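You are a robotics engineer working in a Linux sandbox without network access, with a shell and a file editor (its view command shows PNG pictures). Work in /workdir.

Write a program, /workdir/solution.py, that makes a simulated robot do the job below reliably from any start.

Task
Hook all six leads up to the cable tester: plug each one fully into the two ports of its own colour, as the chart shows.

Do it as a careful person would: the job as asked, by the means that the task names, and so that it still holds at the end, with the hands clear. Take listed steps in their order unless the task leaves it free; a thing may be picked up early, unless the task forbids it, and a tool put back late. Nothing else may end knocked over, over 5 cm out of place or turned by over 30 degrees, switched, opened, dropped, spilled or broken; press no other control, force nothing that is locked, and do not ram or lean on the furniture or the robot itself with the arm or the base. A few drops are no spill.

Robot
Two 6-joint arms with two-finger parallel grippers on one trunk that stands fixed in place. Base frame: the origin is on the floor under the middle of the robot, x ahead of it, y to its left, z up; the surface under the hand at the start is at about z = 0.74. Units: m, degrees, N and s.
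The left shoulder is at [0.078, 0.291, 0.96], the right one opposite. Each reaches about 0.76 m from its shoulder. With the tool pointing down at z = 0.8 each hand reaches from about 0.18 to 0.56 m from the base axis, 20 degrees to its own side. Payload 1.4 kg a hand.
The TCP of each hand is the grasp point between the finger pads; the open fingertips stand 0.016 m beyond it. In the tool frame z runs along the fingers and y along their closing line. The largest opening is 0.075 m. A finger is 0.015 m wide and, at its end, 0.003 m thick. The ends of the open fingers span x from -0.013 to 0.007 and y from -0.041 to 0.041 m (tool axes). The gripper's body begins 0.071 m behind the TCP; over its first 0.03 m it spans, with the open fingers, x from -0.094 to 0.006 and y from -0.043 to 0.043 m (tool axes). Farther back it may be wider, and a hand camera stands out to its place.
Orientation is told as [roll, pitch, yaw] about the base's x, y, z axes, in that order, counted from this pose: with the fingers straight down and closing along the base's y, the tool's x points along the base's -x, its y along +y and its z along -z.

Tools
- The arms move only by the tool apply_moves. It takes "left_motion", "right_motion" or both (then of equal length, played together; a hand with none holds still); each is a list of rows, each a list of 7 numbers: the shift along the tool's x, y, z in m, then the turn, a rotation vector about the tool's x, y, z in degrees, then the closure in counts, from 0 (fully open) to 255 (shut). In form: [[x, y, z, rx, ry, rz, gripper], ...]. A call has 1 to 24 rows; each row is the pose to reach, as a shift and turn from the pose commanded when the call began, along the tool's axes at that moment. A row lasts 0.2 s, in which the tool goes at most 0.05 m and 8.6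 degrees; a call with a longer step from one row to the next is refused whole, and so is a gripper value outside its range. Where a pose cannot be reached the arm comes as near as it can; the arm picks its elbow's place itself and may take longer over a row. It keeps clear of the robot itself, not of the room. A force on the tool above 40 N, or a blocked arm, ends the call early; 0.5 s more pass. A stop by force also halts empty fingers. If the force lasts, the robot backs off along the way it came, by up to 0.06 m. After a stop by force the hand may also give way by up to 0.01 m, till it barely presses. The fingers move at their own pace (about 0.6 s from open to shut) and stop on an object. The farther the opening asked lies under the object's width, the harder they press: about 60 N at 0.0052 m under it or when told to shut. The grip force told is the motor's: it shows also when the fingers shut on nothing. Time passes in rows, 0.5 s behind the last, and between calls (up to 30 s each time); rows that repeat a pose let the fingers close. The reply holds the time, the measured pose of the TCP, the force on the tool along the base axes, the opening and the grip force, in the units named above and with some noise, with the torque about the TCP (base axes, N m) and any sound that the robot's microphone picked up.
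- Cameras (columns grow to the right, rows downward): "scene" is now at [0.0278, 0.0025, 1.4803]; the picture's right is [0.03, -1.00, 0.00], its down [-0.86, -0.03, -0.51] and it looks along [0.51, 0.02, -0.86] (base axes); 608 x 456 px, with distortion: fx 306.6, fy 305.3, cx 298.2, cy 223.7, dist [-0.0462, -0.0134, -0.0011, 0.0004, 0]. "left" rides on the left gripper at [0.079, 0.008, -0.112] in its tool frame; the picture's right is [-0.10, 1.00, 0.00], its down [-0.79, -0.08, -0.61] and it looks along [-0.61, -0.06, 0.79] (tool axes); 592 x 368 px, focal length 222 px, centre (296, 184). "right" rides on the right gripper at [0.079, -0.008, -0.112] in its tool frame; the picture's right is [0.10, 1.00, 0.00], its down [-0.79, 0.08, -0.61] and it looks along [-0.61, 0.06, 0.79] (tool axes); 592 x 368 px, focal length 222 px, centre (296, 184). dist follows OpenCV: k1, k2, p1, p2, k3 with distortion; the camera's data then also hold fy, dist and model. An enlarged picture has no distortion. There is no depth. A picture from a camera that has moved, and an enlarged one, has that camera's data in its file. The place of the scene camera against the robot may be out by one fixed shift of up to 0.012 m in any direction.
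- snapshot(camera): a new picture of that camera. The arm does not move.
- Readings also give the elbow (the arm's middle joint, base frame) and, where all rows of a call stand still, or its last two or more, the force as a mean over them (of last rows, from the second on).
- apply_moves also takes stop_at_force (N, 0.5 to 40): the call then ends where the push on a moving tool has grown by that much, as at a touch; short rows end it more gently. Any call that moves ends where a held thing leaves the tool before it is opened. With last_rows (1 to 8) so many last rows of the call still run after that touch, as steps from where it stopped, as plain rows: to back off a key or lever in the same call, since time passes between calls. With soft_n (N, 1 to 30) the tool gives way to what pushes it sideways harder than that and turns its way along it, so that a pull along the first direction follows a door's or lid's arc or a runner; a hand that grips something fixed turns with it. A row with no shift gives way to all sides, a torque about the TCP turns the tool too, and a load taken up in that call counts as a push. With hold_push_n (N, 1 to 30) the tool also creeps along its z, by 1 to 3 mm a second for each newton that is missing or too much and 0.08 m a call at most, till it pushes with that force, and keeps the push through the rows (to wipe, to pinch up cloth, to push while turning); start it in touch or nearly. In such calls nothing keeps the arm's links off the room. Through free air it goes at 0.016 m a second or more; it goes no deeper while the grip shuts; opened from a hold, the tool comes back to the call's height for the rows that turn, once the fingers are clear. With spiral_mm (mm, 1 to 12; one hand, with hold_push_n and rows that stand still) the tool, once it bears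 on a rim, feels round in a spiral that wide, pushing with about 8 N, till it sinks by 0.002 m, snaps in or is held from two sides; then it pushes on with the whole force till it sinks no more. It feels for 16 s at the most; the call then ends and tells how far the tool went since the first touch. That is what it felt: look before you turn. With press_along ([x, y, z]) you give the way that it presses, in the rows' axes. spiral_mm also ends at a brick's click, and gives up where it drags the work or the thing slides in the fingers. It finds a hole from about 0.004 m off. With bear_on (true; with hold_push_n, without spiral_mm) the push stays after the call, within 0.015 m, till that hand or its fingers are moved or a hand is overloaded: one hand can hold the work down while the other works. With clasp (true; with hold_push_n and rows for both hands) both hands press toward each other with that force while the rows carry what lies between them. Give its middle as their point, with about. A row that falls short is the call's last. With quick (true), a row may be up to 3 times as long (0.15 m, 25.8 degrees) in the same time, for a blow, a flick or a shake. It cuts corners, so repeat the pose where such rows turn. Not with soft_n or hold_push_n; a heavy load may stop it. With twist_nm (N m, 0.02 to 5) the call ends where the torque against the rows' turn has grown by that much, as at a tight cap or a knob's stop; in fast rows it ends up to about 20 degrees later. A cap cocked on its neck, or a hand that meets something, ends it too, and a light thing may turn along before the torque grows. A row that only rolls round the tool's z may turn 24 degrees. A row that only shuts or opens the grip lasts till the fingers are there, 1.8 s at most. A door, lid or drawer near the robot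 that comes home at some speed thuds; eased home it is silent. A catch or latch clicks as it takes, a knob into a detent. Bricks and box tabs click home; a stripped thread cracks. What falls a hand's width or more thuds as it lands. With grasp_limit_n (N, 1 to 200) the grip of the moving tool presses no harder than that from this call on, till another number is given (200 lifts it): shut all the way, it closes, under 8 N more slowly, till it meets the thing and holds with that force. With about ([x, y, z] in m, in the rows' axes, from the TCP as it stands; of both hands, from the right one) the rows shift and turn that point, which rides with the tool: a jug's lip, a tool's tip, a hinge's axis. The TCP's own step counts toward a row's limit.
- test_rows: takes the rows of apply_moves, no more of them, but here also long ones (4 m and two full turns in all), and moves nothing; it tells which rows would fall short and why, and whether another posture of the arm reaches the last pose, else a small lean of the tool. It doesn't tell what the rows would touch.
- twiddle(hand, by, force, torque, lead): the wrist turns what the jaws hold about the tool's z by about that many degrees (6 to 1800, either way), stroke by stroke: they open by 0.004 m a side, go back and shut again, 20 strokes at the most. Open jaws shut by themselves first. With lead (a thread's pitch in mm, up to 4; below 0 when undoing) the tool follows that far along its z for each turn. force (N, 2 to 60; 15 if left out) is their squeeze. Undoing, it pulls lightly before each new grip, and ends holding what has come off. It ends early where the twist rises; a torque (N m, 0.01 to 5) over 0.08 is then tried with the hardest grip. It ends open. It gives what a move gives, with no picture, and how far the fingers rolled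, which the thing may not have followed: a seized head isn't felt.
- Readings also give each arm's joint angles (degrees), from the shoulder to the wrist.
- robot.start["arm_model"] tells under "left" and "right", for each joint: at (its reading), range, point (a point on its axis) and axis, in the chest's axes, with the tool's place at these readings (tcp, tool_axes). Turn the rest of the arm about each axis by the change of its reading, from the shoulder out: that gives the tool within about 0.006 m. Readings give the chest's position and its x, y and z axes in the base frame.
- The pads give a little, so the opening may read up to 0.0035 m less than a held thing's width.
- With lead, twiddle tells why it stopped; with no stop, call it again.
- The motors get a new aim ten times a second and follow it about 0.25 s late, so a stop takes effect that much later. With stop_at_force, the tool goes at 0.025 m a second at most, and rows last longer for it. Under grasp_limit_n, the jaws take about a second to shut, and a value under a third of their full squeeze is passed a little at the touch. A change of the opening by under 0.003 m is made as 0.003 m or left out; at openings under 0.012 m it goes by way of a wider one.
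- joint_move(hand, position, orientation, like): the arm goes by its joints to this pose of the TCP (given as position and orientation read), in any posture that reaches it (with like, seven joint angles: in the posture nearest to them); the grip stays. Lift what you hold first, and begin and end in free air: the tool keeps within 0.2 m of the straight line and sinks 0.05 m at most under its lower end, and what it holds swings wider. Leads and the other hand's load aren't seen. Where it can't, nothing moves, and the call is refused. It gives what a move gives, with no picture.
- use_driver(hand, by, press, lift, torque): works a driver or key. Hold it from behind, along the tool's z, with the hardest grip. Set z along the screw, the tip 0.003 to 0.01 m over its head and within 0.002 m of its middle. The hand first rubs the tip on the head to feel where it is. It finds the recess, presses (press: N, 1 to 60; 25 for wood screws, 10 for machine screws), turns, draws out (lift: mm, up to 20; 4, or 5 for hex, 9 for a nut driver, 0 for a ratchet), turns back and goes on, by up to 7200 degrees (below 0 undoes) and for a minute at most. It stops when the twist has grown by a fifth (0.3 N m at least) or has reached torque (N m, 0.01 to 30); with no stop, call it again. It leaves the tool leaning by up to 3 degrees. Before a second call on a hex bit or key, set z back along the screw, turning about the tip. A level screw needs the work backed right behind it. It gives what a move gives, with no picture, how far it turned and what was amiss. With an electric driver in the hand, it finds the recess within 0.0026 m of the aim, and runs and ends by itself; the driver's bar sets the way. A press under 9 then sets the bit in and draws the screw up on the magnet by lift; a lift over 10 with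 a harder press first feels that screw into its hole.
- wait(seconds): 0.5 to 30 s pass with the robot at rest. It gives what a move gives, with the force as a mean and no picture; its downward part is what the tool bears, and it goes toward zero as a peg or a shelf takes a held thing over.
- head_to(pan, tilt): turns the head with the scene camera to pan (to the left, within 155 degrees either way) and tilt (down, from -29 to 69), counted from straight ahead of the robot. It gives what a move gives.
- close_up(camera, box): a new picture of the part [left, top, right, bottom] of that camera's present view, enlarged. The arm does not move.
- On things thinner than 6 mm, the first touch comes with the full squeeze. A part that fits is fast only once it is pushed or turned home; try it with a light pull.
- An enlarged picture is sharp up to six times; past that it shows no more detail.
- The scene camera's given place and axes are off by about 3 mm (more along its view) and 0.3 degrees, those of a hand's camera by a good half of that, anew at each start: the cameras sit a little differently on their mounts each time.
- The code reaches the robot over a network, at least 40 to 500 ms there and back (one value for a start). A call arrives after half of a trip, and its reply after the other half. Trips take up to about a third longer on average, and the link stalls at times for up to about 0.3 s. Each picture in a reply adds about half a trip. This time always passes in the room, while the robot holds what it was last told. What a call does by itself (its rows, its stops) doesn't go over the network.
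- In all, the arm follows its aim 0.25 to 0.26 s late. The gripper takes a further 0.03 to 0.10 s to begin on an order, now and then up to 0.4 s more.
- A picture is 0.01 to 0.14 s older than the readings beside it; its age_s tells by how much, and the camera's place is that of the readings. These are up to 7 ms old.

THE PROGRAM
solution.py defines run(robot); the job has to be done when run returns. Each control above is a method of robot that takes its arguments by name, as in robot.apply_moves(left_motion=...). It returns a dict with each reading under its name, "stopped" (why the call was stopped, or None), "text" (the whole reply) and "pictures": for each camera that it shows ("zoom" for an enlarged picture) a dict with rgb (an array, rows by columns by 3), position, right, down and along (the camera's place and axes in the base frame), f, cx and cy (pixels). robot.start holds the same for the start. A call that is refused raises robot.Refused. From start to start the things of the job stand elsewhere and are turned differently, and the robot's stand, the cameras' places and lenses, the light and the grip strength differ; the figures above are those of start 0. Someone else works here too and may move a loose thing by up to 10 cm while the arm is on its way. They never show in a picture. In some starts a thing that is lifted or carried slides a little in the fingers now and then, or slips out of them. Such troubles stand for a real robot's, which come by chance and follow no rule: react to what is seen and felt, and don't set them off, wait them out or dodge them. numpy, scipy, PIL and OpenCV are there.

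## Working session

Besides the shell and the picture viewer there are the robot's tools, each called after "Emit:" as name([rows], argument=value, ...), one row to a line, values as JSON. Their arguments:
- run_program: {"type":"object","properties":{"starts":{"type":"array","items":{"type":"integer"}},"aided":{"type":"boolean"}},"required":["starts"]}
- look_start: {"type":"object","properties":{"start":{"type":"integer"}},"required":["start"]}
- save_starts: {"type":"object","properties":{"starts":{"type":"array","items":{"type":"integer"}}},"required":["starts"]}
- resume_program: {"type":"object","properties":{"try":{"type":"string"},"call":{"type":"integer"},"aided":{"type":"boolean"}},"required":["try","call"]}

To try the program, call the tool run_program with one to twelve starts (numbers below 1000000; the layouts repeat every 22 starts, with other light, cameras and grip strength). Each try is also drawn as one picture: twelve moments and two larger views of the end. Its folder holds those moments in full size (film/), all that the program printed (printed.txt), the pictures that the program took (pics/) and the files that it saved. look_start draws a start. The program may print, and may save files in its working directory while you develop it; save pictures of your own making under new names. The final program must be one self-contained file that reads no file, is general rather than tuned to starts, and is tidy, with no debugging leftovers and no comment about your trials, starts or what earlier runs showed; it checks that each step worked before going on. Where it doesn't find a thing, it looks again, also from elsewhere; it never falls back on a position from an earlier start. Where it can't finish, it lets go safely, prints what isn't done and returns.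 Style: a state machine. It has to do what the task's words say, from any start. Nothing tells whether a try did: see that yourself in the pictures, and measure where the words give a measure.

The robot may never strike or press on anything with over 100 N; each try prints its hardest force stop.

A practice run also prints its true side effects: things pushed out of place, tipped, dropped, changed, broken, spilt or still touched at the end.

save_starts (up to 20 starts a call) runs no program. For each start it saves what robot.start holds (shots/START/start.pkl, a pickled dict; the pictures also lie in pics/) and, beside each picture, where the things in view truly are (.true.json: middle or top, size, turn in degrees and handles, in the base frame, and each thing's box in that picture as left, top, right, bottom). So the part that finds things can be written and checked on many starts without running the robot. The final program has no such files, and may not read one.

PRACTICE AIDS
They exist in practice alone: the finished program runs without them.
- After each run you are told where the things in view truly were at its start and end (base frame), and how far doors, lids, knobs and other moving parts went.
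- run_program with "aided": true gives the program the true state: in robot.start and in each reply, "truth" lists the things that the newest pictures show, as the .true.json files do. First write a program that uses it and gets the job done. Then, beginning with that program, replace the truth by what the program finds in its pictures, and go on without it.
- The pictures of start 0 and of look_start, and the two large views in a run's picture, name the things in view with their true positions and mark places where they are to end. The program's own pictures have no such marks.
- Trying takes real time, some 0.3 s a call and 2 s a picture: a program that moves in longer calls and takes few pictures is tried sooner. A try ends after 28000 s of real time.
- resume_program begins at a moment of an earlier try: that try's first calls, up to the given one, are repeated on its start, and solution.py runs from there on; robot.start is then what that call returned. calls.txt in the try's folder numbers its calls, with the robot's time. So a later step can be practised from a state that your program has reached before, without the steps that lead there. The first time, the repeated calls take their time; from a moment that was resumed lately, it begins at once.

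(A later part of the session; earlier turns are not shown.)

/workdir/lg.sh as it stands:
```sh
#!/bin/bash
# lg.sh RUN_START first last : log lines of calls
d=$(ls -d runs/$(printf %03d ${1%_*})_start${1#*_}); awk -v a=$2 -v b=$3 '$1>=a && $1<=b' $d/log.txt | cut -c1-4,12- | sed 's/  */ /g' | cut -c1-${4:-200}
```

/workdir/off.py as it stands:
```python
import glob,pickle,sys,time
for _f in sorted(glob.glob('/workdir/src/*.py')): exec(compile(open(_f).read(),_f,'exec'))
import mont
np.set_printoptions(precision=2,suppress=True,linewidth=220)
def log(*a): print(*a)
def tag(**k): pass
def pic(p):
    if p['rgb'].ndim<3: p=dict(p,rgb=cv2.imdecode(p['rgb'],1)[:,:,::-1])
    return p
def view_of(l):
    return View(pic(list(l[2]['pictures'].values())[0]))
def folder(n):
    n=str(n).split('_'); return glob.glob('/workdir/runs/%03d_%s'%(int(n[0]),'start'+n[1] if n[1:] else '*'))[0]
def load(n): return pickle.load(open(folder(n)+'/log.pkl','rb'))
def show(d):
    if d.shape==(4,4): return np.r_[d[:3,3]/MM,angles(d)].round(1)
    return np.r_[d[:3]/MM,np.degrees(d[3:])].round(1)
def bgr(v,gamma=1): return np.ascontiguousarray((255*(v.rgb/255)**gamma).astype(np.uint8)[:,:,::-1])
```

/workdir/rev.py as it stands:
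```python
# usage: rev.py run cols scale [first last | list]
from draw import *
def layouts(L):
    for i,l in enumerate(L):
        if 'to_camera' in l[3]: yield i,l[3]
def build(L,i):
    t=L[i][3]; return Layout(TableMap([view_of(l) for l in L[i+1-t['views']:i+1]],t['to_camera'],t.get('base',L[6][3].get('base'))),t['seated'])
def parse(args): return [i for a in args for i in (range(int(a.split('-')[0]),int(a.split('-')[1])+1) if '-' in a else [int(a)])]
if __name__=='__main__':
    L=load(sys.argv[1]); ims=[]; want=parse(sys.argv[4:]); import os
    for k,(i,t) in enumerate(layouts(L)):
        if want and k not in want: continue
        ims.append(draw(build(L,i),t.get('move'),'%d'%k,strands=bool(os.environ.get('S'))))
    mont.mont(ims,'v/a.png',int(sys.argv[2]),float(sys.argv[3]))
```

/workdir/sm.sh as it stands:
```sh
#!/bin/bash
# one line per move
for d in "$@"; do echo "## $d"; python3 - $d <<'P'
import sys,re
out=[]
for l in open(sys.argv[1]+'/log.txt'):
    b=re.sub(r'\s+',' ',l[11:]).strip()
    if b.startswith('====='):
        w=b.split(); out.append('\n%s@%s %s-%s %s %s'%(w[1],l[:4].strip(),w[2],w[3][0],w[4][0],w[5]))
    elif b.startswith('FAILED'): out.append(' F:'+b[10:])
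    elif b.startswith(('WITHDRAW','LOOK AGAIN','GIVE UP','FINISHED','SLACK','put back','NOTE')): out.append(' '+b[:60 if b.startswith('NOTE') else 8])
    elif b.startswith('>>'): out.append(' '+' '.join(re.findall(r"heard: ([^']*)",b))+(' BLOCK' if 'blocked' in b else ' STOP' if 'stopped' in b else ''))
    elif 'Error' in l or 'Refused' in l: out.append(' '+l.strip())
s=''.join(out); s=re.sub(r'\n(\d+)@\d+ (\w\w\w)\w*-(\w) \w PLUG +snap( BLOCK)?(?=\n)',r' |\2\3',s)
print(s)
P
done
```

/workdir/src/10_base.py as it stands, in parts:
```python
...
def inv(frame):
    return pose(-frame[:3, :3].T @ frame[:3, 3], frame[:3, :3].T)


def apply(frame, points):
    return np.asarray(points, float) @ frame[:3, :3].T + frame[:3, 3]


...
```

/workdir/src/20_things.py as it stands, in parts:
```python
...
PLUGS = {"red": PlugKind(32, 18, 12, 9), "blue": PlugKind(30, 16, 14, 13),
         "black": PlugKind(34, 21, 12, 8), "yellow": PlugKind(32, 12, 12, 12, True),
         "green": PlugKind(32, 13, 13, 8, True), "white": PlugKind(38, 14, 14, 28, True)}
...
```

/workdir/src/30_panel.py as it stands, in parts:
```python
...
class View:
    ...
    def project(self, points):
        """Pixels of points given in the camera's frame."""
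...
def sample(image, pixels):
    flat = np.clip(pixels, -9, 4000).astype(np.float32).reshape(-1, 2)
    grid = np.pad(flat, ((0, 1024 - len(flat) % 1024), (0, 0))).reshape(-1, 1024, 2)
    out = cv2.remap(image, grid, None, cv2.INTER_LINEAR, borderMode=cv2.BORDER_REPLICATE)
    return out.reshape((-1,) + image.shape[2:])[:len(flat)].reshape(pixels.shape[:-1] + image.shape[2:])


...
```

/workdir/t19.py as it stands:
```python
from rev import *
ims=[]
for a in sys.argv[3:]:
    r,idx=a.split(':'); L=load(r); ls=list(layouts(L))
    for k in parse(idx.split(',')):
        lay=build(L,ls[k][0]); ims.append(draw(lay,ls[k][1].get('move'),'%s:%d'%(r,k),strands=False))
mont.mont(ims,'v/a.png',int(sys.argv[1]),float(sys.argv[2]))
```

Emit:
run_program(starts=[0,1,3,5,6,7,8,10], aided=true)

```text
start 0: the program ran to its end; ended at 742 s after 606 calls; force stops 0; side effects: none; picture: runs/020_start0/film.png
truly, at the start (base frame, m): white lead middle [0.341, 0.076, 0.743]; white plug middle [0.49, 0.124, 0.747], turned -81.0 degrees; white plug middle [0.501, 0.073, 0.747], turned -87.0 degrees; yellow lead middle [0.359, 0.368, 0.742]; yellow plug middle [0.507, 0.377, 0.746], turned -97.0 degrees; yellow plug middle [0.501, 0.326, 0.746], turned -97.0 degrees; green lead middle [0.34, -0.122, 0.743]; green plug middle [0.485, -0.103, 0.746], turned -93.0 degrees; green plug middle [0.48, -0.154, 0.746], turned -96.0 degrees; blue lead middle [0.329, 0.268, 0.742]; blue plug middle [0.473, 0.241, 0.747], turned -111.0 degrees; blue plug middle [0.455, 0.192, 0.747], turned -111.0 degrees; red lead middle [0.324, 0.037, 0.743]; red plug middle [0.467, 0.021, 0.746], turned -109.0 degrees; red plug middle [0.457, -0.03, 0.746], turned -104.0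 degrees; black lead middle [0.324, -0.186, 0.743]
truly, at the end (base frame, m): white lead middle [0.431, -0.068, 0.756]; white plug middle [0.546, 0.112, 0.782], turned -90.0 degrees; white plug middle [0.546, -0.238, 0.782], turned -90.0 degrees; yellow lead middle [0.435, 0.018, 0.763]; yellow plug middle [0.542, 0.202, 0.782], turned -90.0 degrees; yellow plug middle [0.542, -0.148, 0.782], turned -90.0 degrees; green lead middle [0.434, -0.016, 0.76]; green plug middle [0.54, 0.157, 0.782], turned -89.0 degrees; green plug middle [0.539, -0.192, 0.782], turned -91.0 degrees; blue lead middle [0.434, 0.123, 0.761]; blue plug middle [0.541, 0.292, 0.782], turned -90.0 degrees; blue plug middle [0.541, -0.058, 0.782], turned -91.0 degrees; red lead middle [0.429, 0.156, 0.759]; red plug middle [0.538, 0.337, 0.782], turned -89.0 degrees; red plug middle [0.538, -0.012, 0.782], turned -91.0 degrees; black lead middle [0.427, 0.072, 0.764]
All six leads are hooked up.
real 1133 cpu 57

start 1: the program ran to its end; ended at 909 s after 679 calls; force stops 5, the hardest at 58 N; side effects: none; picture: runs/020_start1/film.png
truly, at the start (base frame, m): white lead middle [0.277, 0.002, 0.742]; white plug middle [0.426, 0.058, 0.747], turned -79.0 degrees; white plug middle [0.436, 0.007, 0.747], turned -79.0 degrees; yellow lead middle [0.316, 0.4, 0.742]; yellow plug middle [0.461, 0.373, 0.746], turned -111.0 degrees; yellow plug middle [0.443, 0.324, 0.746], turned -111.0 degrees; green lead middle [0.292, -0.233, 0.742]; green plug middle [0.428, -0.179, 0.746], turned -79.0 degrees; green plug middle [0.438, -0.23, 0.746], turned -79.0 degrees; blue lead middle [0.299, 0.272, 0.742]; blue plug middle [0.43, 0.204, 0.747], turned -128.0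 degrees; blue plug middle [0.398, 0.163, 0.747], turned -128.0 degrees; red lead middle [0.305, -0.146, 0.742]; red plug middle [0.432, -0.073, 0.746], turned -70.0 degrees; red plug middle [0.449, -0.122, 0.746], turned -70.0 degrees; black lead middle [0.317, -0.409, 0.742]
truly, at the end (base frame, m): white lead middle [0.38, -0.1, 0.756]; white plug middle [0.497, 0.062, 0.782], turned -90.0 degrees; white plug middle [0.497, -0.288, 0.782], turned -90.0 degrees; yellow lead middle [0.382, -0.02, 0.762]; yellow plug middle [0.492, 0.152, 0.782], turned -89.0 degrees; yellow plug middle [0.492, -0.197, 0.782], turned -90.0 degrees; green lead middle [0.381, -0.07, 0.761]; green plug middle [0.49, 0.107, 0.782], turned -89.0 degrees; green plug middle [0.489, -0.242, 0.781], turned -92.0 degrees; blue lead middle [0.383, 0.069, 0.759]; blue plug middle [0.491, 0.242, 0.782], turned -89.0 degrees; blue plug middle [0.491, -0.108, 0.782], turned -91.0 degrees; red lead middle [0.385, 0.089, 0.759]; red plug middle [0.488, 0.286, 0.782], turned -86.0 degrees; red plug middle [0.488, -0.063, 0.781], turned -90.0 degrees; black lead middle [0.376, 0.021, 0.761]
All six leads are hooked up.
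real 1402 cpu 48

start 3: the program ran to its end; ended at 868 s after 524 calls; force stops 0; side effects: none; picture: runs/020_start3/film.png
truly, at the start (base frame, m): white lead middle [0.356, 0.058, 0.742]; white plug middle [0.514, 0.061, 0.747], turned -98.0 degrees; white plug middle [0.507, 0.009, 0.747], turned -98.0 degrees; yellow lead middle [0.354, 0.206, 0.744]; yellow plug middle [0.471, 0.293, 0.746], turned -68.0 degrees; yellow plug middle [0.498, 0.248, 0.746], turned -66.0 degrees; green lead middle [0.287, -0.192, 0.744]; green plug middle [0.428, -0.14, 0.746], turned -76.0 degrees; green plug middle [0.428, -0.192, 0.746], turned -85.0 degrees; blue lead middle [0.344, 0.206, 0.744]; blue plug middle [0.488, 0.179, 0.747], turned -107.0 degrees; blue plug middle [0.47, 0.13, 0.747], turned -108.0 degrees; red lead middle [0.369, -0.069, 0.742]; red plug middle [0.513, -0.044, 0.746], turned -90.0 degrees; red plug middle [0.513, -0.096, 0.746], turned -90.0 degrees; black lead middle [0.319, -0.236, 0.742]
truly, at the end (base frame, m): white lead middle [0.426, -0.11, 0.758]; white plug middle [0.547, 0.062, 0.782], turned -90.0 degrees; white plug middle [0.547, -0.288, 0.782], turned -90.0 degrees; yellow lead middle [0.436, -0.017, 0.76]; yellow plug middle [0.542, 0.152, 0.782], turned -89.0 degrees; yellow plug middle [0.542, -0.198, 0.782], turned -90.0 degrees; green lead middle [0.432, -0.069, 0.762]; green plug middle [0.54, 0.107, 0.782], turned -89.0 degrees; green plug middle [0.539, -0.242, 0.782], turned -91.0 degrees; blue lead middle [0.434, 0.072, 0.759]; blue plug middle [0.541, 0.242, 0.782], turned -89.0 degrees; blue plug middle [0.541, -0.107, 0.782], turned -91.0 degrees; red lead middle [0.429, 0.106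, 0.758]; red plug middle [0.538, 0.287, 0.782], turned -89.0 degrees; red plug middle [0.538, -0.062, 0.782], turned -91.0 degrees; black lead middle [0.427, 0.015, 0.763]
All six leads are hooked up.
real 1075 cpu 45

start 5: the program ran to its end; ended at 758 s after 592 calls; force stops 0; side effects: none; picture: runs/020_start5/film.png
truly, at the start (base frame, m): white lead middle [0.34, 0.132, 0.743]; white plug middle [0.501, 0.092, 0.747], turned -112.0 degrees; white plug middle [0.464, 0.046, 0.747], turned -107.0 degrees; yellow lead middle [0.322, 0.376, 0.742]; yellow plug middle [0.47, 0.368, 0.746], turned -103.0 degrees; yellow plug middle [0.458, 0.317, 0.746], turned -103.0 degrees; green lead middle [0.364, -0.238, 0.742]; green plug middle [0.5, -0.185, 0.746], turned -79.0 degrees; green plug middle [0.51, -0.236, 0.746], turned -79.0 degrees; blue lead middle [0.339, 0.118, 0.744]; blue plug middle [0.459, 0.201, 0.747], turned -66.0 degrees; blue plug middle [0.482, 0.158, 0.748], turned -60.0 degrees; red lead middle [0.326, -0.089, 0.742]; red plug middle [0.467, -0.05, 0.746], turned -85.0 degrees; red plug middle [0.472, -0.102, 0.746], turned -85.0 degrees; black lead middle [0.323, -0.345, 0.742]
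truly, at the end (base frame, m): white lead middle [0.454, -0.098, 0.765]; white plug middle [0.547, 0.062, 0.782], turned -90.0 degrees; white plug middle [0.546, -0.287, 0.782], turned -91.0 degrees; yellow lead middle [0.43, -0.022, 0.764]; yellow plug middle [0.541, 0.152, 0.782], turned -89.0 degrees; yellow plug middle [0.542, -0.197, 0.782], turned -91.0 degrees; green lead middle [0.444, -0.085, 0.761]; green plug middle [0.539, 0.106, 0.782], turned -87.0 degrees; green plug middle [0.54, -0.243, 0.782], turned -91.0 degrees; blue lead middle [0.433, 0.067, 0.76]; blue plug middle [0.542, 0.242, 0.782], turned -90.0 degrees; blue plug middle [0.541, -0.108, 0.782], turned -90.0 degrees; red lead middle [0.442, 0.085, 0.762]; red plug middle [0.538, 0.287, 0.782], turned -88.0 degrees; red plug middle [0.538, -0.063, 0.782], turned -89.0 degrees; black lead middle [0.427, 0.022, 0.763]
All six leads are hooked up.
real 1126 cpu 55

start 6: the program ran to its end; ended at 617 s after 517 calls; force stops 0; side effects: none; picture: runs/020_start6/film.png
truly, at the start (base frame, m): white lead middle [0.325, 0.012, 0.744]; white plug middle [0.473, 0.076, 0.747], turned -74.0 degrees; white plug middle [0.479, 0.028, 0.747], turned -79.0 degrees; yellow lead middle [0.285, 0.336, 0.742]; yellow plug middle [0.438, 0.33, 0.746], turned -99.0 degrees; yellow plug middle [0.417, 0.288, 0.746], turned -101.0 degrees; green lead middle [0.355, -0.144, 0.742]; green plug middle [0.497, -0.173, 0.746], turned -112.0 degrees; green plug middle [0.478, -0.221, 0.746], turned -112.0 degrees; blue lead middle [0.347, 0.253, 0.743]; blue plug middle [0.488, 0.244, 0.747], turned -99.0 degrees; blue plug middle [0.487, 0.192, 0.747], turned -109.0 degrees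; red lead middle [0.307, -0.023, 0.744]; red plug middle [0.45, -0.031, 0.746], turned -97.0 degrees; red plug middle [0.446, -0.076, 0.746], turned -104.0 degrees; black lead middle [0.318, -0.366, 0.742]
truly, at the end (base frame, m): white lead middle [0.442, -0.086, 0.76]; white plug middle [0.547, 0.062, 0.782], turned -90.0 degrees; white plug middle [0.547, -0.287, 0.782], turned -91.0 degrees; yellow lead middle [0.432, -0.022, 0.762]; yellow plug middle [0.542, 0.152, 0.782], turned -90.0 degrees; yellow plug middle [0.542, -0.198, 0.782], turned -90.0 degrees; green lead middle [0.44, -0.083, 0.762]; green plug middle [0.54, 0.107, 0.782], turned -90.0 degrees; green plug middle [0.54, -0.243, 0.782], turned -90.0 degrees; blue lead middle [0.438, 0.075, 0.759]; blue plug middle [0.541, 0.242, 0.782], turned -90.0 degrees; blue plug middle [0.541, -0.108, 0.782], turned -90.0 degrees; red lead middle [0.437, 0.096, 0.759]; red plug middle [0.538, 0.287, 0.782], turned -89.0 degrees; red plug middle [0.538, -0.063, 0.781], turned -90.0 degrees; black lead middle [0.428, 0.023, 0.761]
All six leads are hooked up.
real 962 cpu 43

start 7: the program ran to its end; ended at 812 s after 596 calls; force stops 0; side effects: none; picture: runs/020_start7/film.png
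truly, at the start (base frame, m): white lead middle [0.303, 0.037, 0.744]; white plug middle [0.436, 0.122, 0.747], turned -68.0 degrees; white plug middle [0.451, 0.089, 0.747], turned -65.0 degrees; yellow lead middle [0.343, 0.427, 0.742]; yellow plug middle [0.472, 0.355, 0.746], turned -129.0 degrees; yellow plug middle [0.44, 0.315, 0.746], turned -129.0 degrees; green lead middle [0.366, -0.184, 0.744]; green plug middle [0.506, -0.142, 0.746], turned -84.0 degrees; green plug middle [0.51, -0.194, 0.746], turned -84.0 degrees; blue lead middle [0.342, 0.221, 0.742]; blue plug middle [0.487, 0.247, 0.747], turned -90.0 degrees; blue plug middle [0.487, 0.195, 0.747], turned -90.0 degrees; red lead middle [0.317, 0.003, 0.744]; red plug middle [0.466, 0.016, 0.746], turned -92.0 degrees; red plug middle [0.456, -0.034, 0.746], turned -92.0 degrees; black lead middle [0.297, -0.249, 0.744]
truly, at the end (base frame, m): white lead middle [0.459, -0.02, 0.764]; white plug middle [0.547, 0.112, 0.782], turned -90.0 degrees; white plug middle [0.547, -0.237, 0.782], turned -91.0 degrees; yellow lead middle [0.432, 0.029, 0.761]; yellow plug middle [0.542, 0.202, 0.782], turned -90.0 degrees; yellow plug middle [0.542, -0.148, 0.782], turned -90.0 degrees; green lead middle [0.449, 0.001, 0.758]; green plug middle [0.54, 0.158, 0.782], turned -91.0 degrees; green plug middle [0.54, -0.193, 0.782], turned -90.0 degrees; blue lead middle [0.437, 0.123, 0.759]; blue plug middle [0.542, 0.292, 0.782], turned -90.0 degrees; blue plug middle [0.541, -0.057, 0.782], turned -91.0 degrees; red lead middle [0.465, 0.145, 0.771]; red plug middle [0.539, 0.337, 0.782], turned -90.0 degrees; red plug middle [0.537, -0.014, 0.781], turned -87.0 degrees; black lead middle [0.428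, 0.073, 0.762]
All six leads are hooked up.
real 1195 cpu 54

start 8: the program ran to its end; ended at 746 s after 553 calls; force stops 0; side effects: none; picture: runs/020_start8/film.png
truly, at the start (base frame, m): white lead middle [0.331, 0.014, 0.744]; white plug middle [0.489, -0.007, 0.747], turned -104.0 degrees; white plug middle [0.471, -0.057, 0.747], turned -105.0 degrees; yellow lead middle [0.307, 0.215, 0.742]; yellow plug middle [0.454, 0.23, 0.746], turned -95.0 degrees; yellow plug middle [0.45, 0.178, 0.746], turned -95.0 degrees; green lead middle [0.342, -0.239, 0.742]; green plug middle [0.479, -0.288, 0.746], turned -120.0 degrees; green plug middle [0.453, -0.333, 0.746], turned -120.0 degrees; blue lead middle [0.352, -0.011, 0.743]; blue plug middle [0.45, 0.093, 0.747], turned -60.0 degrees; blue plug middle [0.487, 0.054, 0.747], turned -55.0 degrees; red lead middle [0.31, -0.132, 0.742]; red plug middle [0.457, -0.127, 0.746], turned -98.0 degrees; red plug middle [0.449, -0.178, 0.746], turned -98.0 degrees; black lead middle [0.404, -0.451, 0.742]
truly, at the end (base frame, m): white lead middle [0.447, -0.187, 0.762]; white plug middle [0.547, -0.038, 0.782], turned -90.0 degrees; white plug middle [0.547, -0.388, 0.782], turned -90.0 degrees; yellow lead middle [0.431, -0.122, 0.761]; yellow plug middle [0.542, 0.052, 0.782], turned -89.0 degrees; yellow plug middle [0.541, -0.298, 0.782], turned -91.0 degrees; green lead middle [0.444, -0.178, 0.762]; green plug middle [0.54, 0.007, 0.782], turned -90.0 degrees; green plug middle [0.54, -0.343, 0.782], turned -90.0 degrees; blue lead middle [0.434, -0.033, 0.757]; blue plug middle [0.541, 0.142, 0.782], turned -89.0 degrees; blue plug middle [0.541, -0.207, 0.782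], turned -90.0 degrees; red lead middle [0.436, -0.008, 0.758]; red plug middle [0.538, 0.187, 0.782], turned -88.0 degrees; red plug middle [0.538, -0.163, 0.781], turned -90.0 degrees; black lead middle [0.428, -0.078, 0.762]
All six leads are hooked up.
real 1066 cpu 53

start 10: the program ran to its end; ended at 788 s after 615 calls; force stops 2, the hardest at 40 N; side effects: none; picture: runs/020_start10/film.png
truly, at the start (base frame, m): white lead middle [0.326, -0.037, 0.742]; white plug middle [0.481, -0.074, 0.747], turned -113.0 degrees; white plug middle [0.461, -0.121, 0.747], turned -113.0 degrees; yellow lead middle [0.342, 0.217, 0.742]; yellow plug middle [0.49, 0.228, 0.746], turned -96.0 degrees; yellow plug middle [0.484, 0.176, 0.746], turned -96.0 degrees; green lead middle [0.318, -0.418, 0.745]; green plug middle [0.424, -0.319, 0.747], turned -59.0 degrees; green plug middle [0.452, -0.362, 0.747], turned -60.0 degrees; blue lead middle [0.307, 0.021, 0.744]; blue plug middle [0.446, 0.07, 0.747], turned -81.0 degrees; blue plug middle [0.454, 0.019, 0.747], turned -81.0 degrees; red lead middle [0.331, -0.281, 0.744]; red plug middle [0.445, -0.183, 0.746], turned -60.0 degrees; red plug middle [0.464, -0.232, 0.746], turned -64.0 degrees; black lead middle [0.36, -0.397, 0.743]
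truly, at the end (base frame, m): white lead middle [0.434, -0.25, 0.758]; white plug middle [0.547, -0.088, 0.782], turned -90.0 degrees; white plug middle [0.547, -0.438, 0.782], turned -90.0 degrees; yellow lead middle [0.431, -0.171, 0.762]; yellow plug middle [0.542, 0.002, 0.782], turned -90.0 degrees; yellow plug middle [0.542, -0.348, 0.782], turned -90.0 degrees; green lead middle [0.431, -0.214, 0.759]; green plug middle [0.54, -0.043, 0.782], turned -90.0 degrees; green plug middle [0.539, -0.392, 0.782], turned -91.0 degrees; blue lead middle [0.438, -0.074, 0.762]; blue plug middle [0.541, 0.092, 0.782], turned -89.0 degrees; blue plug middle [0.541, -0.257, 0.782], turned -91.0 degrees; red lead middle [0.429, -0.045, 0.757]; red plug middle [0.538, 0.137, 0.782], turned -88.0 degrees; red plug middle [0.538, -0.213, 0.782], turned -90.0 degrees; black lead middle [0.437, -0.146, 0.769]
All six leads are hooked up.
real 1451 cpu 47
```

```bash
cd /workdir && cp solution.py old/solution_020.py && ./sm.sh runs/020_* | sed 's/  */ /g' | tr '\n' ' ' | sed 's/## /\n/g; s/runs\/020_//g'; python3 t19.py 3 .6 20_0:-1 20_1:-1 20_3:-1 20_5:-1 20_6:-1 20_7:-1 20_8:-1 20_10:-1
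```

```text
start0  |whiS |redR |bluS 3@117 green-R r PEEL F:approach 4@126 green-S r PEEL STOP |greR |redS |whiR |greS |bluR 10@305 black-S r SLIDE 11@321 black-R r TUG F:take_cable 12@336 yellow-R l TUG STOP 13@352 black-S r SLIDE 14@368 black-S l TUG 15@384 yellow-R l LIFT |yelS |yelR 18@457 black-S l SLIDE 19@473 black-S r SLIDE 20@489 black-S r SLIDE F:take_plug 21@504 black-S l TUG STOP 22@520 black-S l LIFT 23@540 black-R r PLUG STOP snap 24@572 black-S l PLUG snap FINISHED 
start1  |whiS 1@59 red-S r LIFT |redR |bluS |greR |redS |whiR |bluR |greS 9@291 black-S r LIFT |blaR |blaS 12@372 yellow-R l LIFT |yelS 14@419 yellow-R l LIFT 15@438 yellow-R r PLUG BLOCK BLOCK BLOCK WITHDRAW STOP WITHDRAW WITHDRAW WITHDRAW F:withdraw put back 16@534 yellow-R r PLUG F:take_plug 17@544 yellow-R r PLUG F:take_plug 18@554 yellow-R l TUG STOP F:take_cable 19@570 yellow-R l TUG 20@586 yellow-R r PLUG WITHDRAW BLOCK BLOCK BLOCK WITHDRAW STOP STOP STOP STOP snap BLOCK FINISHED 
start10  |whiS |redR |bluS |greR |redS |whiR 6@216 blue-R r PLUG BLOCK BLOCK BLOCK BLOCK WITHDRAW STOP STOP BLOCK BLOCK BLOCK WITHDRAW BLOCK BLOCK BLOCK BLOCK WITHDRAW BLOCK BLOCK BLOCK WITHDRAW F:withdraw put back |greS |bluR 9@395 black-R r SLIDE 10@411 black-S r TUG 11@427 black-S r LIFT 12@446 black-R r SLIDE |blaR 14@492 black-S r PLUG F:take_plug |blaS 16@534 yellow-R l LIFT STOP |yelS 18@583 yellow-R r PLUG STOP snap FINISHED 
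start3  |whiS 1@59 red-S r LIFT |redR 3@110 blue-S l PLUG thud STOP F:carry 4@126 green-R r PLUG STOP snap 5@158 blue-S l PLUG STOP BLOCK snap BLOCK 6@190 yellow-S l PEEL STOP 7@209 white-R r PLUG STOP snap BLOCK |redS 9@273 blue-R l LIFT |bluR |greS 12@352 black-S r TUG STOP 13@368 yellow-R l LIFT STOP |yelS |yelR 16@441 black-S r LIFT |blaR 18@490 black-S l PLUG snap FINISHED 
start5  0@25 red-S r LIFT |redR |bluS |greR 4@132 white-R l PEEL |redS 6@182 green-S r LIFT |greS 8@231 white-R r LIFT 9@250 white-R l LIFT |whiS 11@303 white-R r SLIDE |whiR 13@353 blue-R l TUG STOP |bluR 15@397 yellow-R l LIFT |yelS 17@444 yellow-R l LIFT |yelR 19@493 black-S r LIFT 20@512 black-R r PLUG STOP snap 21@542 black-S l PLUG STOP STOP F:take_plug 22@558 black-S l PLUG snap FINISHED 
start6  |redR |greR |bluS |redS 4@143 white-R r TUG STOP 5@159 white-R l LIFT 6@178 white-S l PLUG STOP STOP snap |whiR 8@243 blue-R l LIFT |bluR |greS 11@320 black-S r LIFT |blaR |blaS 14@400 yellow-R l LIFT |yelS 16@447 yellow-R l LIFT 17@466 yellow-R l LIFT 18@485 yellow-R r PLUG snap FINISHED 
start7  0@25 white-R l LIFT |whiS |bluS 3@106 green-S r PEEL STOP 4@125 green-R r SLIDE |greR 6@173 red-S r LIFT |redR |whiR 9@258 red-S l TUG STOP 10@274 red-S l TUG STOP F:take_cable |bluR 12@319 red-S r SLIDE F:take_plug 13@329 red-S r SLIDE F:take_plug 14@339 red-S l TUG 15@355 green-S l PLUG WITHDRAW snap 16@407 red-S l PLUG STOP STOP snap 17@436 yellow-R l LIFT |yelS |yelR 20@515 black-S r LIFT STOP |blaR 22@564 black-S l PLUG snap FINISHED 
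start8  |redR |bluS |greR 3@121 white-R r PEEL F:approach 4@130 white-S r PEEL STOP 5@150 white-R r LIFT |whiS |redS |whiR |bluR |greS 11@320 yellow-R l LIFT |yelS |yelR 14@395 black-S r SLIDE STOP 15@411 black-S r SLIDE 16@427 black-S r LIFT |blaR 18@476 black-S r LIFT STOP 19@495 black-S l PLUG STOP F:gauge put back 20@517 black-S l PLUG snap FINISHED Traceback (most recent call last):
  File "/workdir/t19.py", line 5, in <module>
    for k in parse(idx.split(',')):
             ~~~~~^^^^^^^^^^^^^^^^
  File "/workdir/rev.py", line 8, in parse
    def parse(args): return [i for a in args for i in (range(int(a.split('-')[0]),int(a.split('-')[1])+1) if '-' in a else [int(a)])]
                                                             ~~~^^^^^^^^^^^^^^^^^
ValueError: invalid literal for int() with base 10: ''
```

View /workdir/v/a.png

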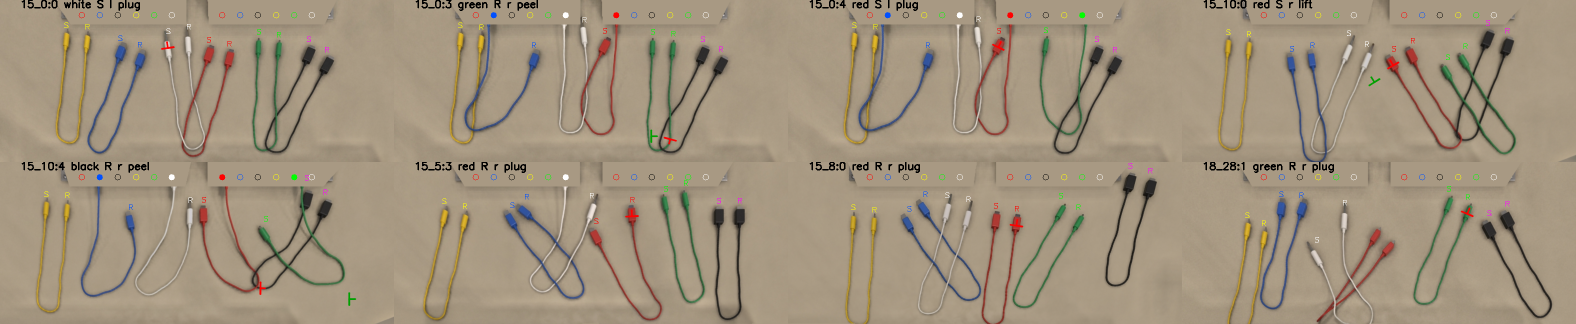

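```bash
cd /workdir && sed -i "s/if '-' in a else/if '-' in a[1:] else/" rev.py && sed -i "s/' STOP' if 'stopped' in b else/' STOP' if 'stopped' in b and 'as was asked' not in b else/" sm.sh && ./lg.sh 20_1 438 492 130 | sed 's/ sag.*//' ; echo; ./lg.sh 20_1 586 679 130 | sed 's/ sag.*//'
```

```text
 438 ranks yel-R 1.9
 438 ===== 15 yellow RETURN right PLUG [-76.9 -12.1 -35.5] [-0. 0.] 
 443 sight [-10.7 0.2 2.2 0. 1.7 6.2] 0.39
 443 sight raised [-2.2 0.2 -1.7 -4.6 14. 3.7] 0.86
 443 sight raised [ -5. -3.8 13.4 -1.7 -12. -4.5] 0.23
 443 sight raised [-14. -3.2 20.8 -2.8 -16.8 -4.4] 0.06
 446 shut [ 0.5 1.9 0.4 0.6 -0.1 0. ] width 10.30 12.00
 449 gauge [17.2 -0.1 -3.7 -0.3 17.8 -0.4] change [-0.3 -2.3 3.4] 0.82
 449 clearance 13.24
 452 miss [-1.04 0.86 -0.88]
 454 miss [-0.77 0.42 -0.91]
 456 press to 4.0 f 3 tip [ 2.11 0.07 -1.74] [-4.6, 0.5, 2.3]
 458 press to 7.1 f 5 tip [ 4.06 -0.12 -2.8 ] [-4.2, -1.2, 0.2]
 460 press to 12.0 f 20 tip [12.87 -0.23 -1.69] [1.9, 1.6, -1.1]
 462 press to 12.0 f 26 tip [12.83 -0.28 -0.03] [-9.6, -2.3, 3.9]
 463 >> ['stopped in row 7 (right hand): the arm was blocked; the commanded pose is now the measured one']
 464 press to 12.0 f 32 tip [12.77 -0.3 0.02] [-3.8, 1.5, 0.0]
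 465 >> ['stopped in row 7 (right hand): the arm was blocked; the commanded pose is now the measured one']
 466 press to 12.0 f 34 tip [12.75 -0.24 -0. ] [1.9, 0.8, -6.6]
 467 >> ['stopped in row 6 (right hand): the arm was blocked; the commanded pose is now the measured one']
 468 press to 12.0 f 34 tip [12.8 -0.25 0.18] [3.7, 2.4, -8.8]
 469 WITHDRAW
 471 >> ['stopped in row 4 (right hand): the force on the tool passed its limit at 42 N (the readings are from after the stop); th
 472 press to 6.8 f -2 tip [12.76 -0.26 0.27] [6.7, -0.4, -5.0]
 474 press to 6.8 f -2 tip [12.68 -0.31 0.3 ] [17.6, -0.2, -12.6]
 476 press to 6.7 f -2 tip [12.63 -0.34 0.38] [16.5, 0.4, -10.6]
 478 press to 6.6 f -2 tip [12.56 -0.28 0.5 ] [19.2, 0.6, -15.6]
 480 press to 6.6 f -2 tip [12.5 -0.25 0.68] [26.0, 2.9, -21.0]
 482 press to 6.5 f -2 tip [12.38 -0.33 0.48] [19.8, 1.3, -16.7]
 484 press to 6.4 f -2 tip [ 1.13 -0.84 -6.09] [1.0, 0.0, -2.4]
 488 gauge [16.9 0. -3.7 -0.1 14.1 0.2] change [-0.3 -0.1 -3.7] 0.56
 488 clearance 12.31
 491 miss [ 2.12 -0.53 1.47]

 586 ranks yel-R 4.4
 586 ===== 20 yellow RETURN right PLUG [-68.3 28. -14.5] [-0. 0.] 
 591 sight [-4.1 0. -1.4 0.1 -0.7 -4.8] 0.41
 591 sight raised [-4.9 0.3 -1.7 -6.4 17.4 3.6] 0.94
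 591 sight raised [-3.5 -3.8 11.6 8. -9. -4.7] 0.27
 591 sight raised [-13.1 3.5 31.1 -2.6 1.1 -0.8] 0.05
 594 shut [ 3.2 1.4 -6. 0.3 -0. -0.4] width 10.80 12.00
 597 gauge [15. 0.1 6. 0.2 12.7 0.1] change [-0.7 2.1 -4.9] 1.04
 597 clearance 8.11
 600 miss [ 1.69 -2.72 -4.62]
 602 miss [ 0.75 0.35 -0.1 ]
 604 press to 4.0 f 3 tip [ 1.12 -0. -0.82] [-4.7, -0.1, 3.5]
 606 press to 6.1 f 5 tip [ 1.14 0.1 -2.03] [-13.6, -1.3, 4.8]
 608 press to 6.1 f 8 tip [ 1.17 0.13 -1.83] [-15.9, -0.2, 3.2]
 610 press to 6.2 f 12 tip [ 1.22 0.1 -1.85] [-18.3, -0.7, 4.0]
 612 look False 198 [-4.5 1.6 -1.2 0. 1.1 0.6]
 612 press to 6.2 f 16 tip [ 1.26 0.08 -2.17] [-26.2, -1.6, 10.2]
 612 WITHDRAW
 617 gauge [14.7 0.3 4.7 0.4 15.1 0.6] change [ 0. -1.3 2.4] 0.85
 617 clearance 8.17
 620 miss [0.08 0.78 1.05]
 622 miss [ 0.59 -0.26 -0.51]
 624 press to 4.0 f 3 tip [4.2 0.39 1.23] [-4.2, -0.3, 2.4]
 626 press to 12.0 f 20 tip [11.85 0.41 1.27] [-9.4, -1.2, 7.7]
 628 press to 12.0 f 26 tip [12.3 0.38 1.26] [-15.1, -1.9, 10.6]
 629 >> ['stopped in row 7 (right hand): the arm was blocked; the commanded pose is now the measured one']
 630 press to 12.0 f 32 tip [13.34 0.35 1.26] [-0.6, 1.8, -3.0]
 631 >> ['stopped in row 7 (right hand): the arm was blocked; the commanded pose is now the measured one']
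 632 press to 12.0 f 34 tip [13.3 0.4 1.24] [8.9, 1.6, -12.4]
 633 >> ['stopped in row 7 (right hand): the arm was blocked; the commanded pose is now the measured one']
 634 press to 12.0 f 34 tip [13.3 0.37 1.35] [8.1, 0.7, -12.2]
 635 WITHDRAW
 637 >> ['stopped in row 4 (right hand): the force on the tool passed its limit at 46 N (the readings are from after the stop); th
 638 press to 7.3 f -2 tip [12.16 0.34 1.73] [11.4, 0.4, -11.0]
 639 >> ['stopped in row 4 (right hand): the force on the tool passed its limit at 47 N (the readings are from after the stop); th
 640 press to 6.2 f -2 tip [11.53 0.4 1.91] [11.0, -0.4, -6.9]
 641 >> ['stopped in row 3 (right hand): the force on the tool passed its limit at 58 N (the readings are from after the stop); th
 642 press to 5.5 f -2 tip [11.46 0.37 1.79] [4.2, -0.3, -3.4]
 644 press to 5.5 f -2 tip [11.37 0.36 1.81] [27.7, 1.6, -23.0]
 646 look False 190 [ 0.6 -4.3 -2.4 -0.3 0.6 -0.6]
 646 press to 5.4 f -2 tip [11.31 0.37 1.83] [25.9, -1.1, -22.3]
 647 >> ['stopped in row 4 (right hand): the force on the tool passed its limit at 46 N (the readings are from after the stop); th
 648 press to 5.3 f -2 tip [2.5 0.59 1.56] [-15.2, -2.7, 15.4]
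 650 press to -3.5 f -2 tip [-17.21 9.91 -4.29] [0.4, -0.2, -2.1]
 654 gauge [15. 0.3 4.7 0.5 15. 0.6] change [ 0.3 0.1 -0. ] 0.84
 654 clearance 8.51
 657 miss [-2.07 8.52 4.07]
 659 miss [ 0.15 -0.87 -0.7 ]
 661 press to 4.0 f 3 tip [5.55 0.41 1.78] [-7.9, -1.2, 3.6]
 663 press to 12.0 f 20 tip [11.87 0.37 1.76] [-12.5, 1.7, 7.5]
 665 press to 12.0 f 26 tip [12.83 0.34 1.69] [-10.0, 2.1, 8.9]
 666 >> ['heard: snap', 'stopped in row 7 (right hand): the arm was blocked; the commanded pose is now the measured one']
 667 press to 12.0 f 32 tip [14.93 0.32 1.74] [-7.7, 0.1, 4.4]
 679 tester [506.5 4. 745.9 0.3 0.2 0.3] 440
 679 gap black RETURN 0.50 0.79
 679 gap black SEND 0.52 0.78
 679 gap blue RETURN -0.50 0.87
 679 gap blue SEND -0.50 0.84
 679 gap green RETURN -0.48 0.86
 679 gap green SEND -0.99 0.86
 679 gap red RETURN 0.50 0.90
 679 gap red SEND 0.02 0.65
 679 gap white RETURN -1.00 0.83
 679 gap white SEND -0.50 0.87
 679 gap yellow RETURN -1.00 0.86
 679 gap yellow SEND -0.99 0.84
 679 FINISHED
```

```bash
cd /workdir && ./lg.sh 20_10 216 262 130 | sed 's/ sag.*//'; cat t4.py
```

```text
 216 ranks blu-R 2.5 gre-S 2.6 yel-R 6.1 bla-R! 7.0 bla-S! 7.0 yel-S 12.1
 216 ===== 6 blue RETURN right PLUG [-105. 168.1 7. ] [-0. 0.] 
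 221 sight [ 1.5 0.8 -2.6 -0.2 -0. 1.7] 0.80
 224 shut [ 0.6 0.6 -0.1 0.1 -0.3 0.1] width 15.10 16.00
 227 gauge [18.1 0.2 -2.3 -1. 15.1 -0.1] change [-0.2 -6.8 14.8] 0.54
 227 clearance 13.35
 230 miss [-1.34 2.94 -3.4 ]
 232 miss [-0.83 -0.4 0.44]
 234 press to 4.0 f 3 tip [3.68 0.67 0.06] [-8.5, -0.2, 2.3]
 236 press to 11.7 f 20 tip [ 4.05 0.31 -6.99] [-6.3, -0.2, 1.8]
 237 >> ['stopped in row 8 (right hand): the arm was blocked; the commanded pose is now the measured one']
 238 press to 12.1 f 26 tip [ 4.37 0.12 -7.75] [-2.6, 0.4, 0.1]
 239 >> ['stopped in row 7 (right hand): the arm was blocked; the commanded pose is now the measured one']
 240 press to 12.4 f 32 tip [ 4.31 0.2 -7.61] [-4.7, -0.1, -0.4]
 241 >> ['stopped in row 9 (right hand): the arm was blocked; the commanded pose is now the measured one']
 242 press to 12.3 f 34 tip [ 5.13 -0.1 -8.48] [-4.4, 0.4, 0.3]
 243 >> ['stopped in row 8 (right hand): the arm was blocked; the commanded pose is now the measured one']
 244 press to 13.0 f 34 tip [ 4.69 -0.04 -8.06] [-4.6, -1.4, -0.8]
 245 WITHDRAW
 248 press to -1.3 f -2 tip [-2. -0.07 -0.84] [1.2, -1.0, -2.2]
 252 gauge [18.6 0.1 -4.1 -0.7 18.2 -0.3] change [ 0.9 -1.6 3.1] 0.48
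 252 clearance 14.76
 255 miss [ 5.74 -0.86 6.2 ]
 257 miss [-0.04 0.18 0.8 ]
 259 press to 4.0 f 3 tip [5.21 0.24 0.19] [-5.3, 0.0, 2.6]
 260 >> ['stopped in row 6 (right hand): the force on the tool passed its limit at 40 N (the readings are from after the stop); th
 261 press to 13.0 f 20 tip [ 5.05 -0.02 -5.84] [-1.7, 0.3, 0.0]
 262 >> ['stopped in row 7 (right hand): the force on the tool passed its limit at 40 N (the readings are from after the stop); th
from off import *
L=load(sys.argv[1]); ims=[]
for i in map(int,sys.argv[2:]):
    l=L[i]; v=view_of(l); m=l[3]['mount']; H=l[3].get('fit',l[3]['guess']); S=Silhouette(l[3]['colour'])
    im=bgr(v,.7)
    for p in S.rim(v,inv(m)@H)[1][::2]: cv2.circle(im,tuple(p.round().astype(int)),1,(255,0,255),-1)
    im=np.ascontiguousarray(im[::-1,::-1][30:-30,135:-135]); cv2.putText(im,str(i),(4,22),0,.7,(0,255,255),2); ims.append(im)
mont.mont(ims,'v/a.png',5,1)
```

```bash
cd /workdir && python3 t4.py 20_10 221 227 252 $(grep gauge runs/020_start10/log.txt | awk '$1>260 && $1<300 {print $1}') && grep -h " gauge" runs/020_*/log.txt | sed 's/\[/ /g; s/\]/ /g' | awk '{printf "%d ", $8}'; echo; ./lg.sh 20_3 110 125 170 | grep -v ranks
```

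```text
0 0 0 0 0 0 2 0 0 1 0 0 0 0 0 0 3 -3 0 0 -1 15 0 17 14 14 15 12 15 15 0 0 0 -1 0 0 15 18 9 17 2 14 -1 23 0 3 0 0 0 -5 0 0 0 0 0 1 -1 0 0 0 0 0 0 5 6 0 0 0 -1 0 0 0 0 0 0 0 4 1 -1 0 0 0 0 0 0 0 0 -1 0 0 8 0 0 -1 0 0 0 0 0 0 0 0 0 0 0 -1 0 0 0 
 110 ===== 3 blue SEND left PLUG [-72.4 181.2 -14.5] [-0. 0.] 
 115 sight [ 3.2 -0.9 -1.8 -0.2 0.1 -2.1] 1.00
 118 shut [ 1.2 1.1 0.6 0.2 -0.5 0.2] width 15.00 16.00
 119 >> ['heard: thud', 'stopped in row 7 (left hand): the held thing left the tool; the commanded pose is now the measured one']
 119 FAILED in carry
```

View /workdir/v/a.png

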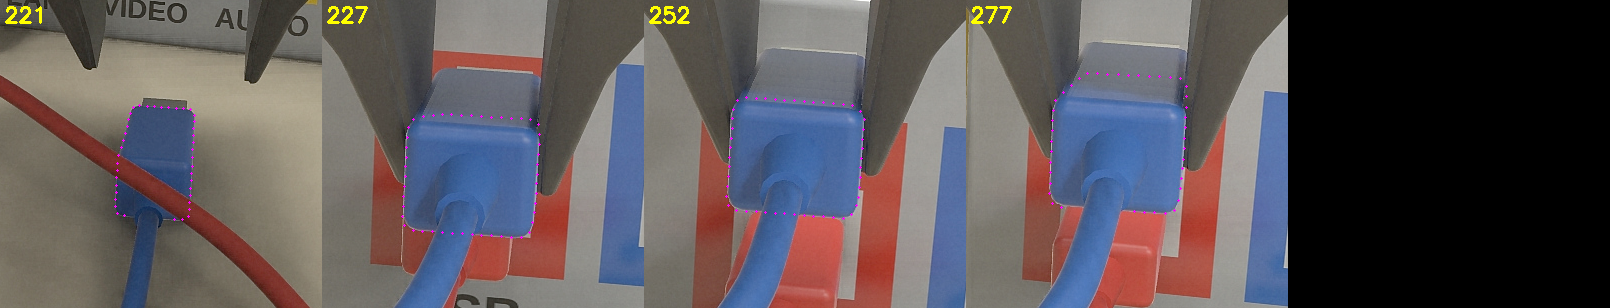

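```bash
cd /workdir && cat > t24.py <<'E'
import sys,re,glob,collections
for d in sorted(glob.glob('runs/%s_*'%sys.argv[1])):
    out=collections.defaultdict(list); snap=False; n=0; ns=[]
    for l in open(d+'/log.txt'):
        w=l.split()
        if '=====' in l: c=w[4]
        if ' miss ' in l: n+=1
        if 'press to 4.0' in l: ns.append(n); n=0
        if 'heard: snap' in l: snap=True
        elif 'press to' in l and snap: out[c].append(w[6]); snap=False
    print(d[9:],' '.join(c[:3]+':'+','.join(v) for c,v in sorted(out.items())),' lineups',''.join(map(str,ns)))
E
python3 t24.py 020; cat > t25.py <<'E'
from off import *
import collections
data=[]
for d in sorted(glob.glob('runs/015_*')+glob.glob('runs/020_*')):
    L=pickle.load(open(d+'/log.pkl','rb'))
    data+=[(d[5:],i,l) for i,l in enumerate(L) if 'fit' in l[3]]
pickle.dump(data,open('fits.pkl','wb'))
def hue(rgb,c):
    r,g,b=rgb.T; lv=rgb.max(-1)+12
    return {'red':r-np.maximum(g,b),'blue':b-np.maximum(r,g),'green':g-np.maximum(r,b),'yellow':np.minimum(r,g)-b}[c]/lv
res=collections.defaultdict(list)
for d,i,l in data:
    t=l[3]; c=t['colour']
    if c in('black','white') or t['mount'][2,3]>.06 or abs(t['guess'][1,3])>.002: continue
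    k=PLUGS[c]; v=view_of(l); H=t['guess'] if c=='blue' else t['fit']
    p=np.array([[-.006,y,k.height/2] for y in (-.001,0,.001)])
    res[c].append(hue(sample(v.rgb,v.project(apply(inv(t['mount'])@H,p))),c).mean())
for c,v in res.items(): print(c,np.sort(v)[::2])
E
python3 t25.py
```

```text
start0 bla:20,20 blu:20,20 gre:20,20 red:20,20 whi:20,26 yel:20,20  lineups 212232322132
start1 bla:20,20 blu:20,20 gre:20,20 red:20,20 whi:20,20 yel:20,32  lineups 232224212422322222
start10 bla:20,12 blu:26,20 gre:20,20 red:20,20 whi:20,20 yel:20,20  lineups 2222242222222232
start3 bla:20,20 blu:32,20 gre:20,20 red:20,20 whi:20,26 yel:20,20  lineups 232223221222
start5 bla:20,20 blu:20,20 gre:20,20 red:20,20 whi:20,20 yel:20,26  lineups 222222222222
start6 bla:20,20 blu:20,20 gre:20,20 red:20,20 whi:20,20 yel:20,20  lineups 232222222222
start7 bla:20,20 blu:26,20 gre:20,20 red:20,20 whi:20,26 yel:20,20  lineups 2222332213222
start8 bla:20,20 blu:20,20 gre:20,20 red:20,20 whi:20,20 yel:20,20  lineups 223222212223
red [0.22 0.25 0.27 0.27 0.29 0.29 0.3  0.3  0.32 0.38 0.41 0.42 0.43 0.43 0.45]
blue [-0.23  0.06  0.12  0.12  0.14  0.14  0.15  0.18  0.18  0.18  0.2   0.21  0.21  0.22  0.23  0.24  0.25  0.26  0.26  0.28  0.33  0.34  0.35]
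green [0.13 0.15 0.16 0.17 0.18 0.19 0.19 0.2  0.21 0.22 0.23 0.24 0.24 0.25 0.27 0.28]
yellow [-0.09  0.26  0.28  0.3   0.31  0.32  0.32  0.33  0.33  0.34  0.36  0.39  0.4   0.41  0.41  0.42  0.43  0.46  0.53  0.57]
```

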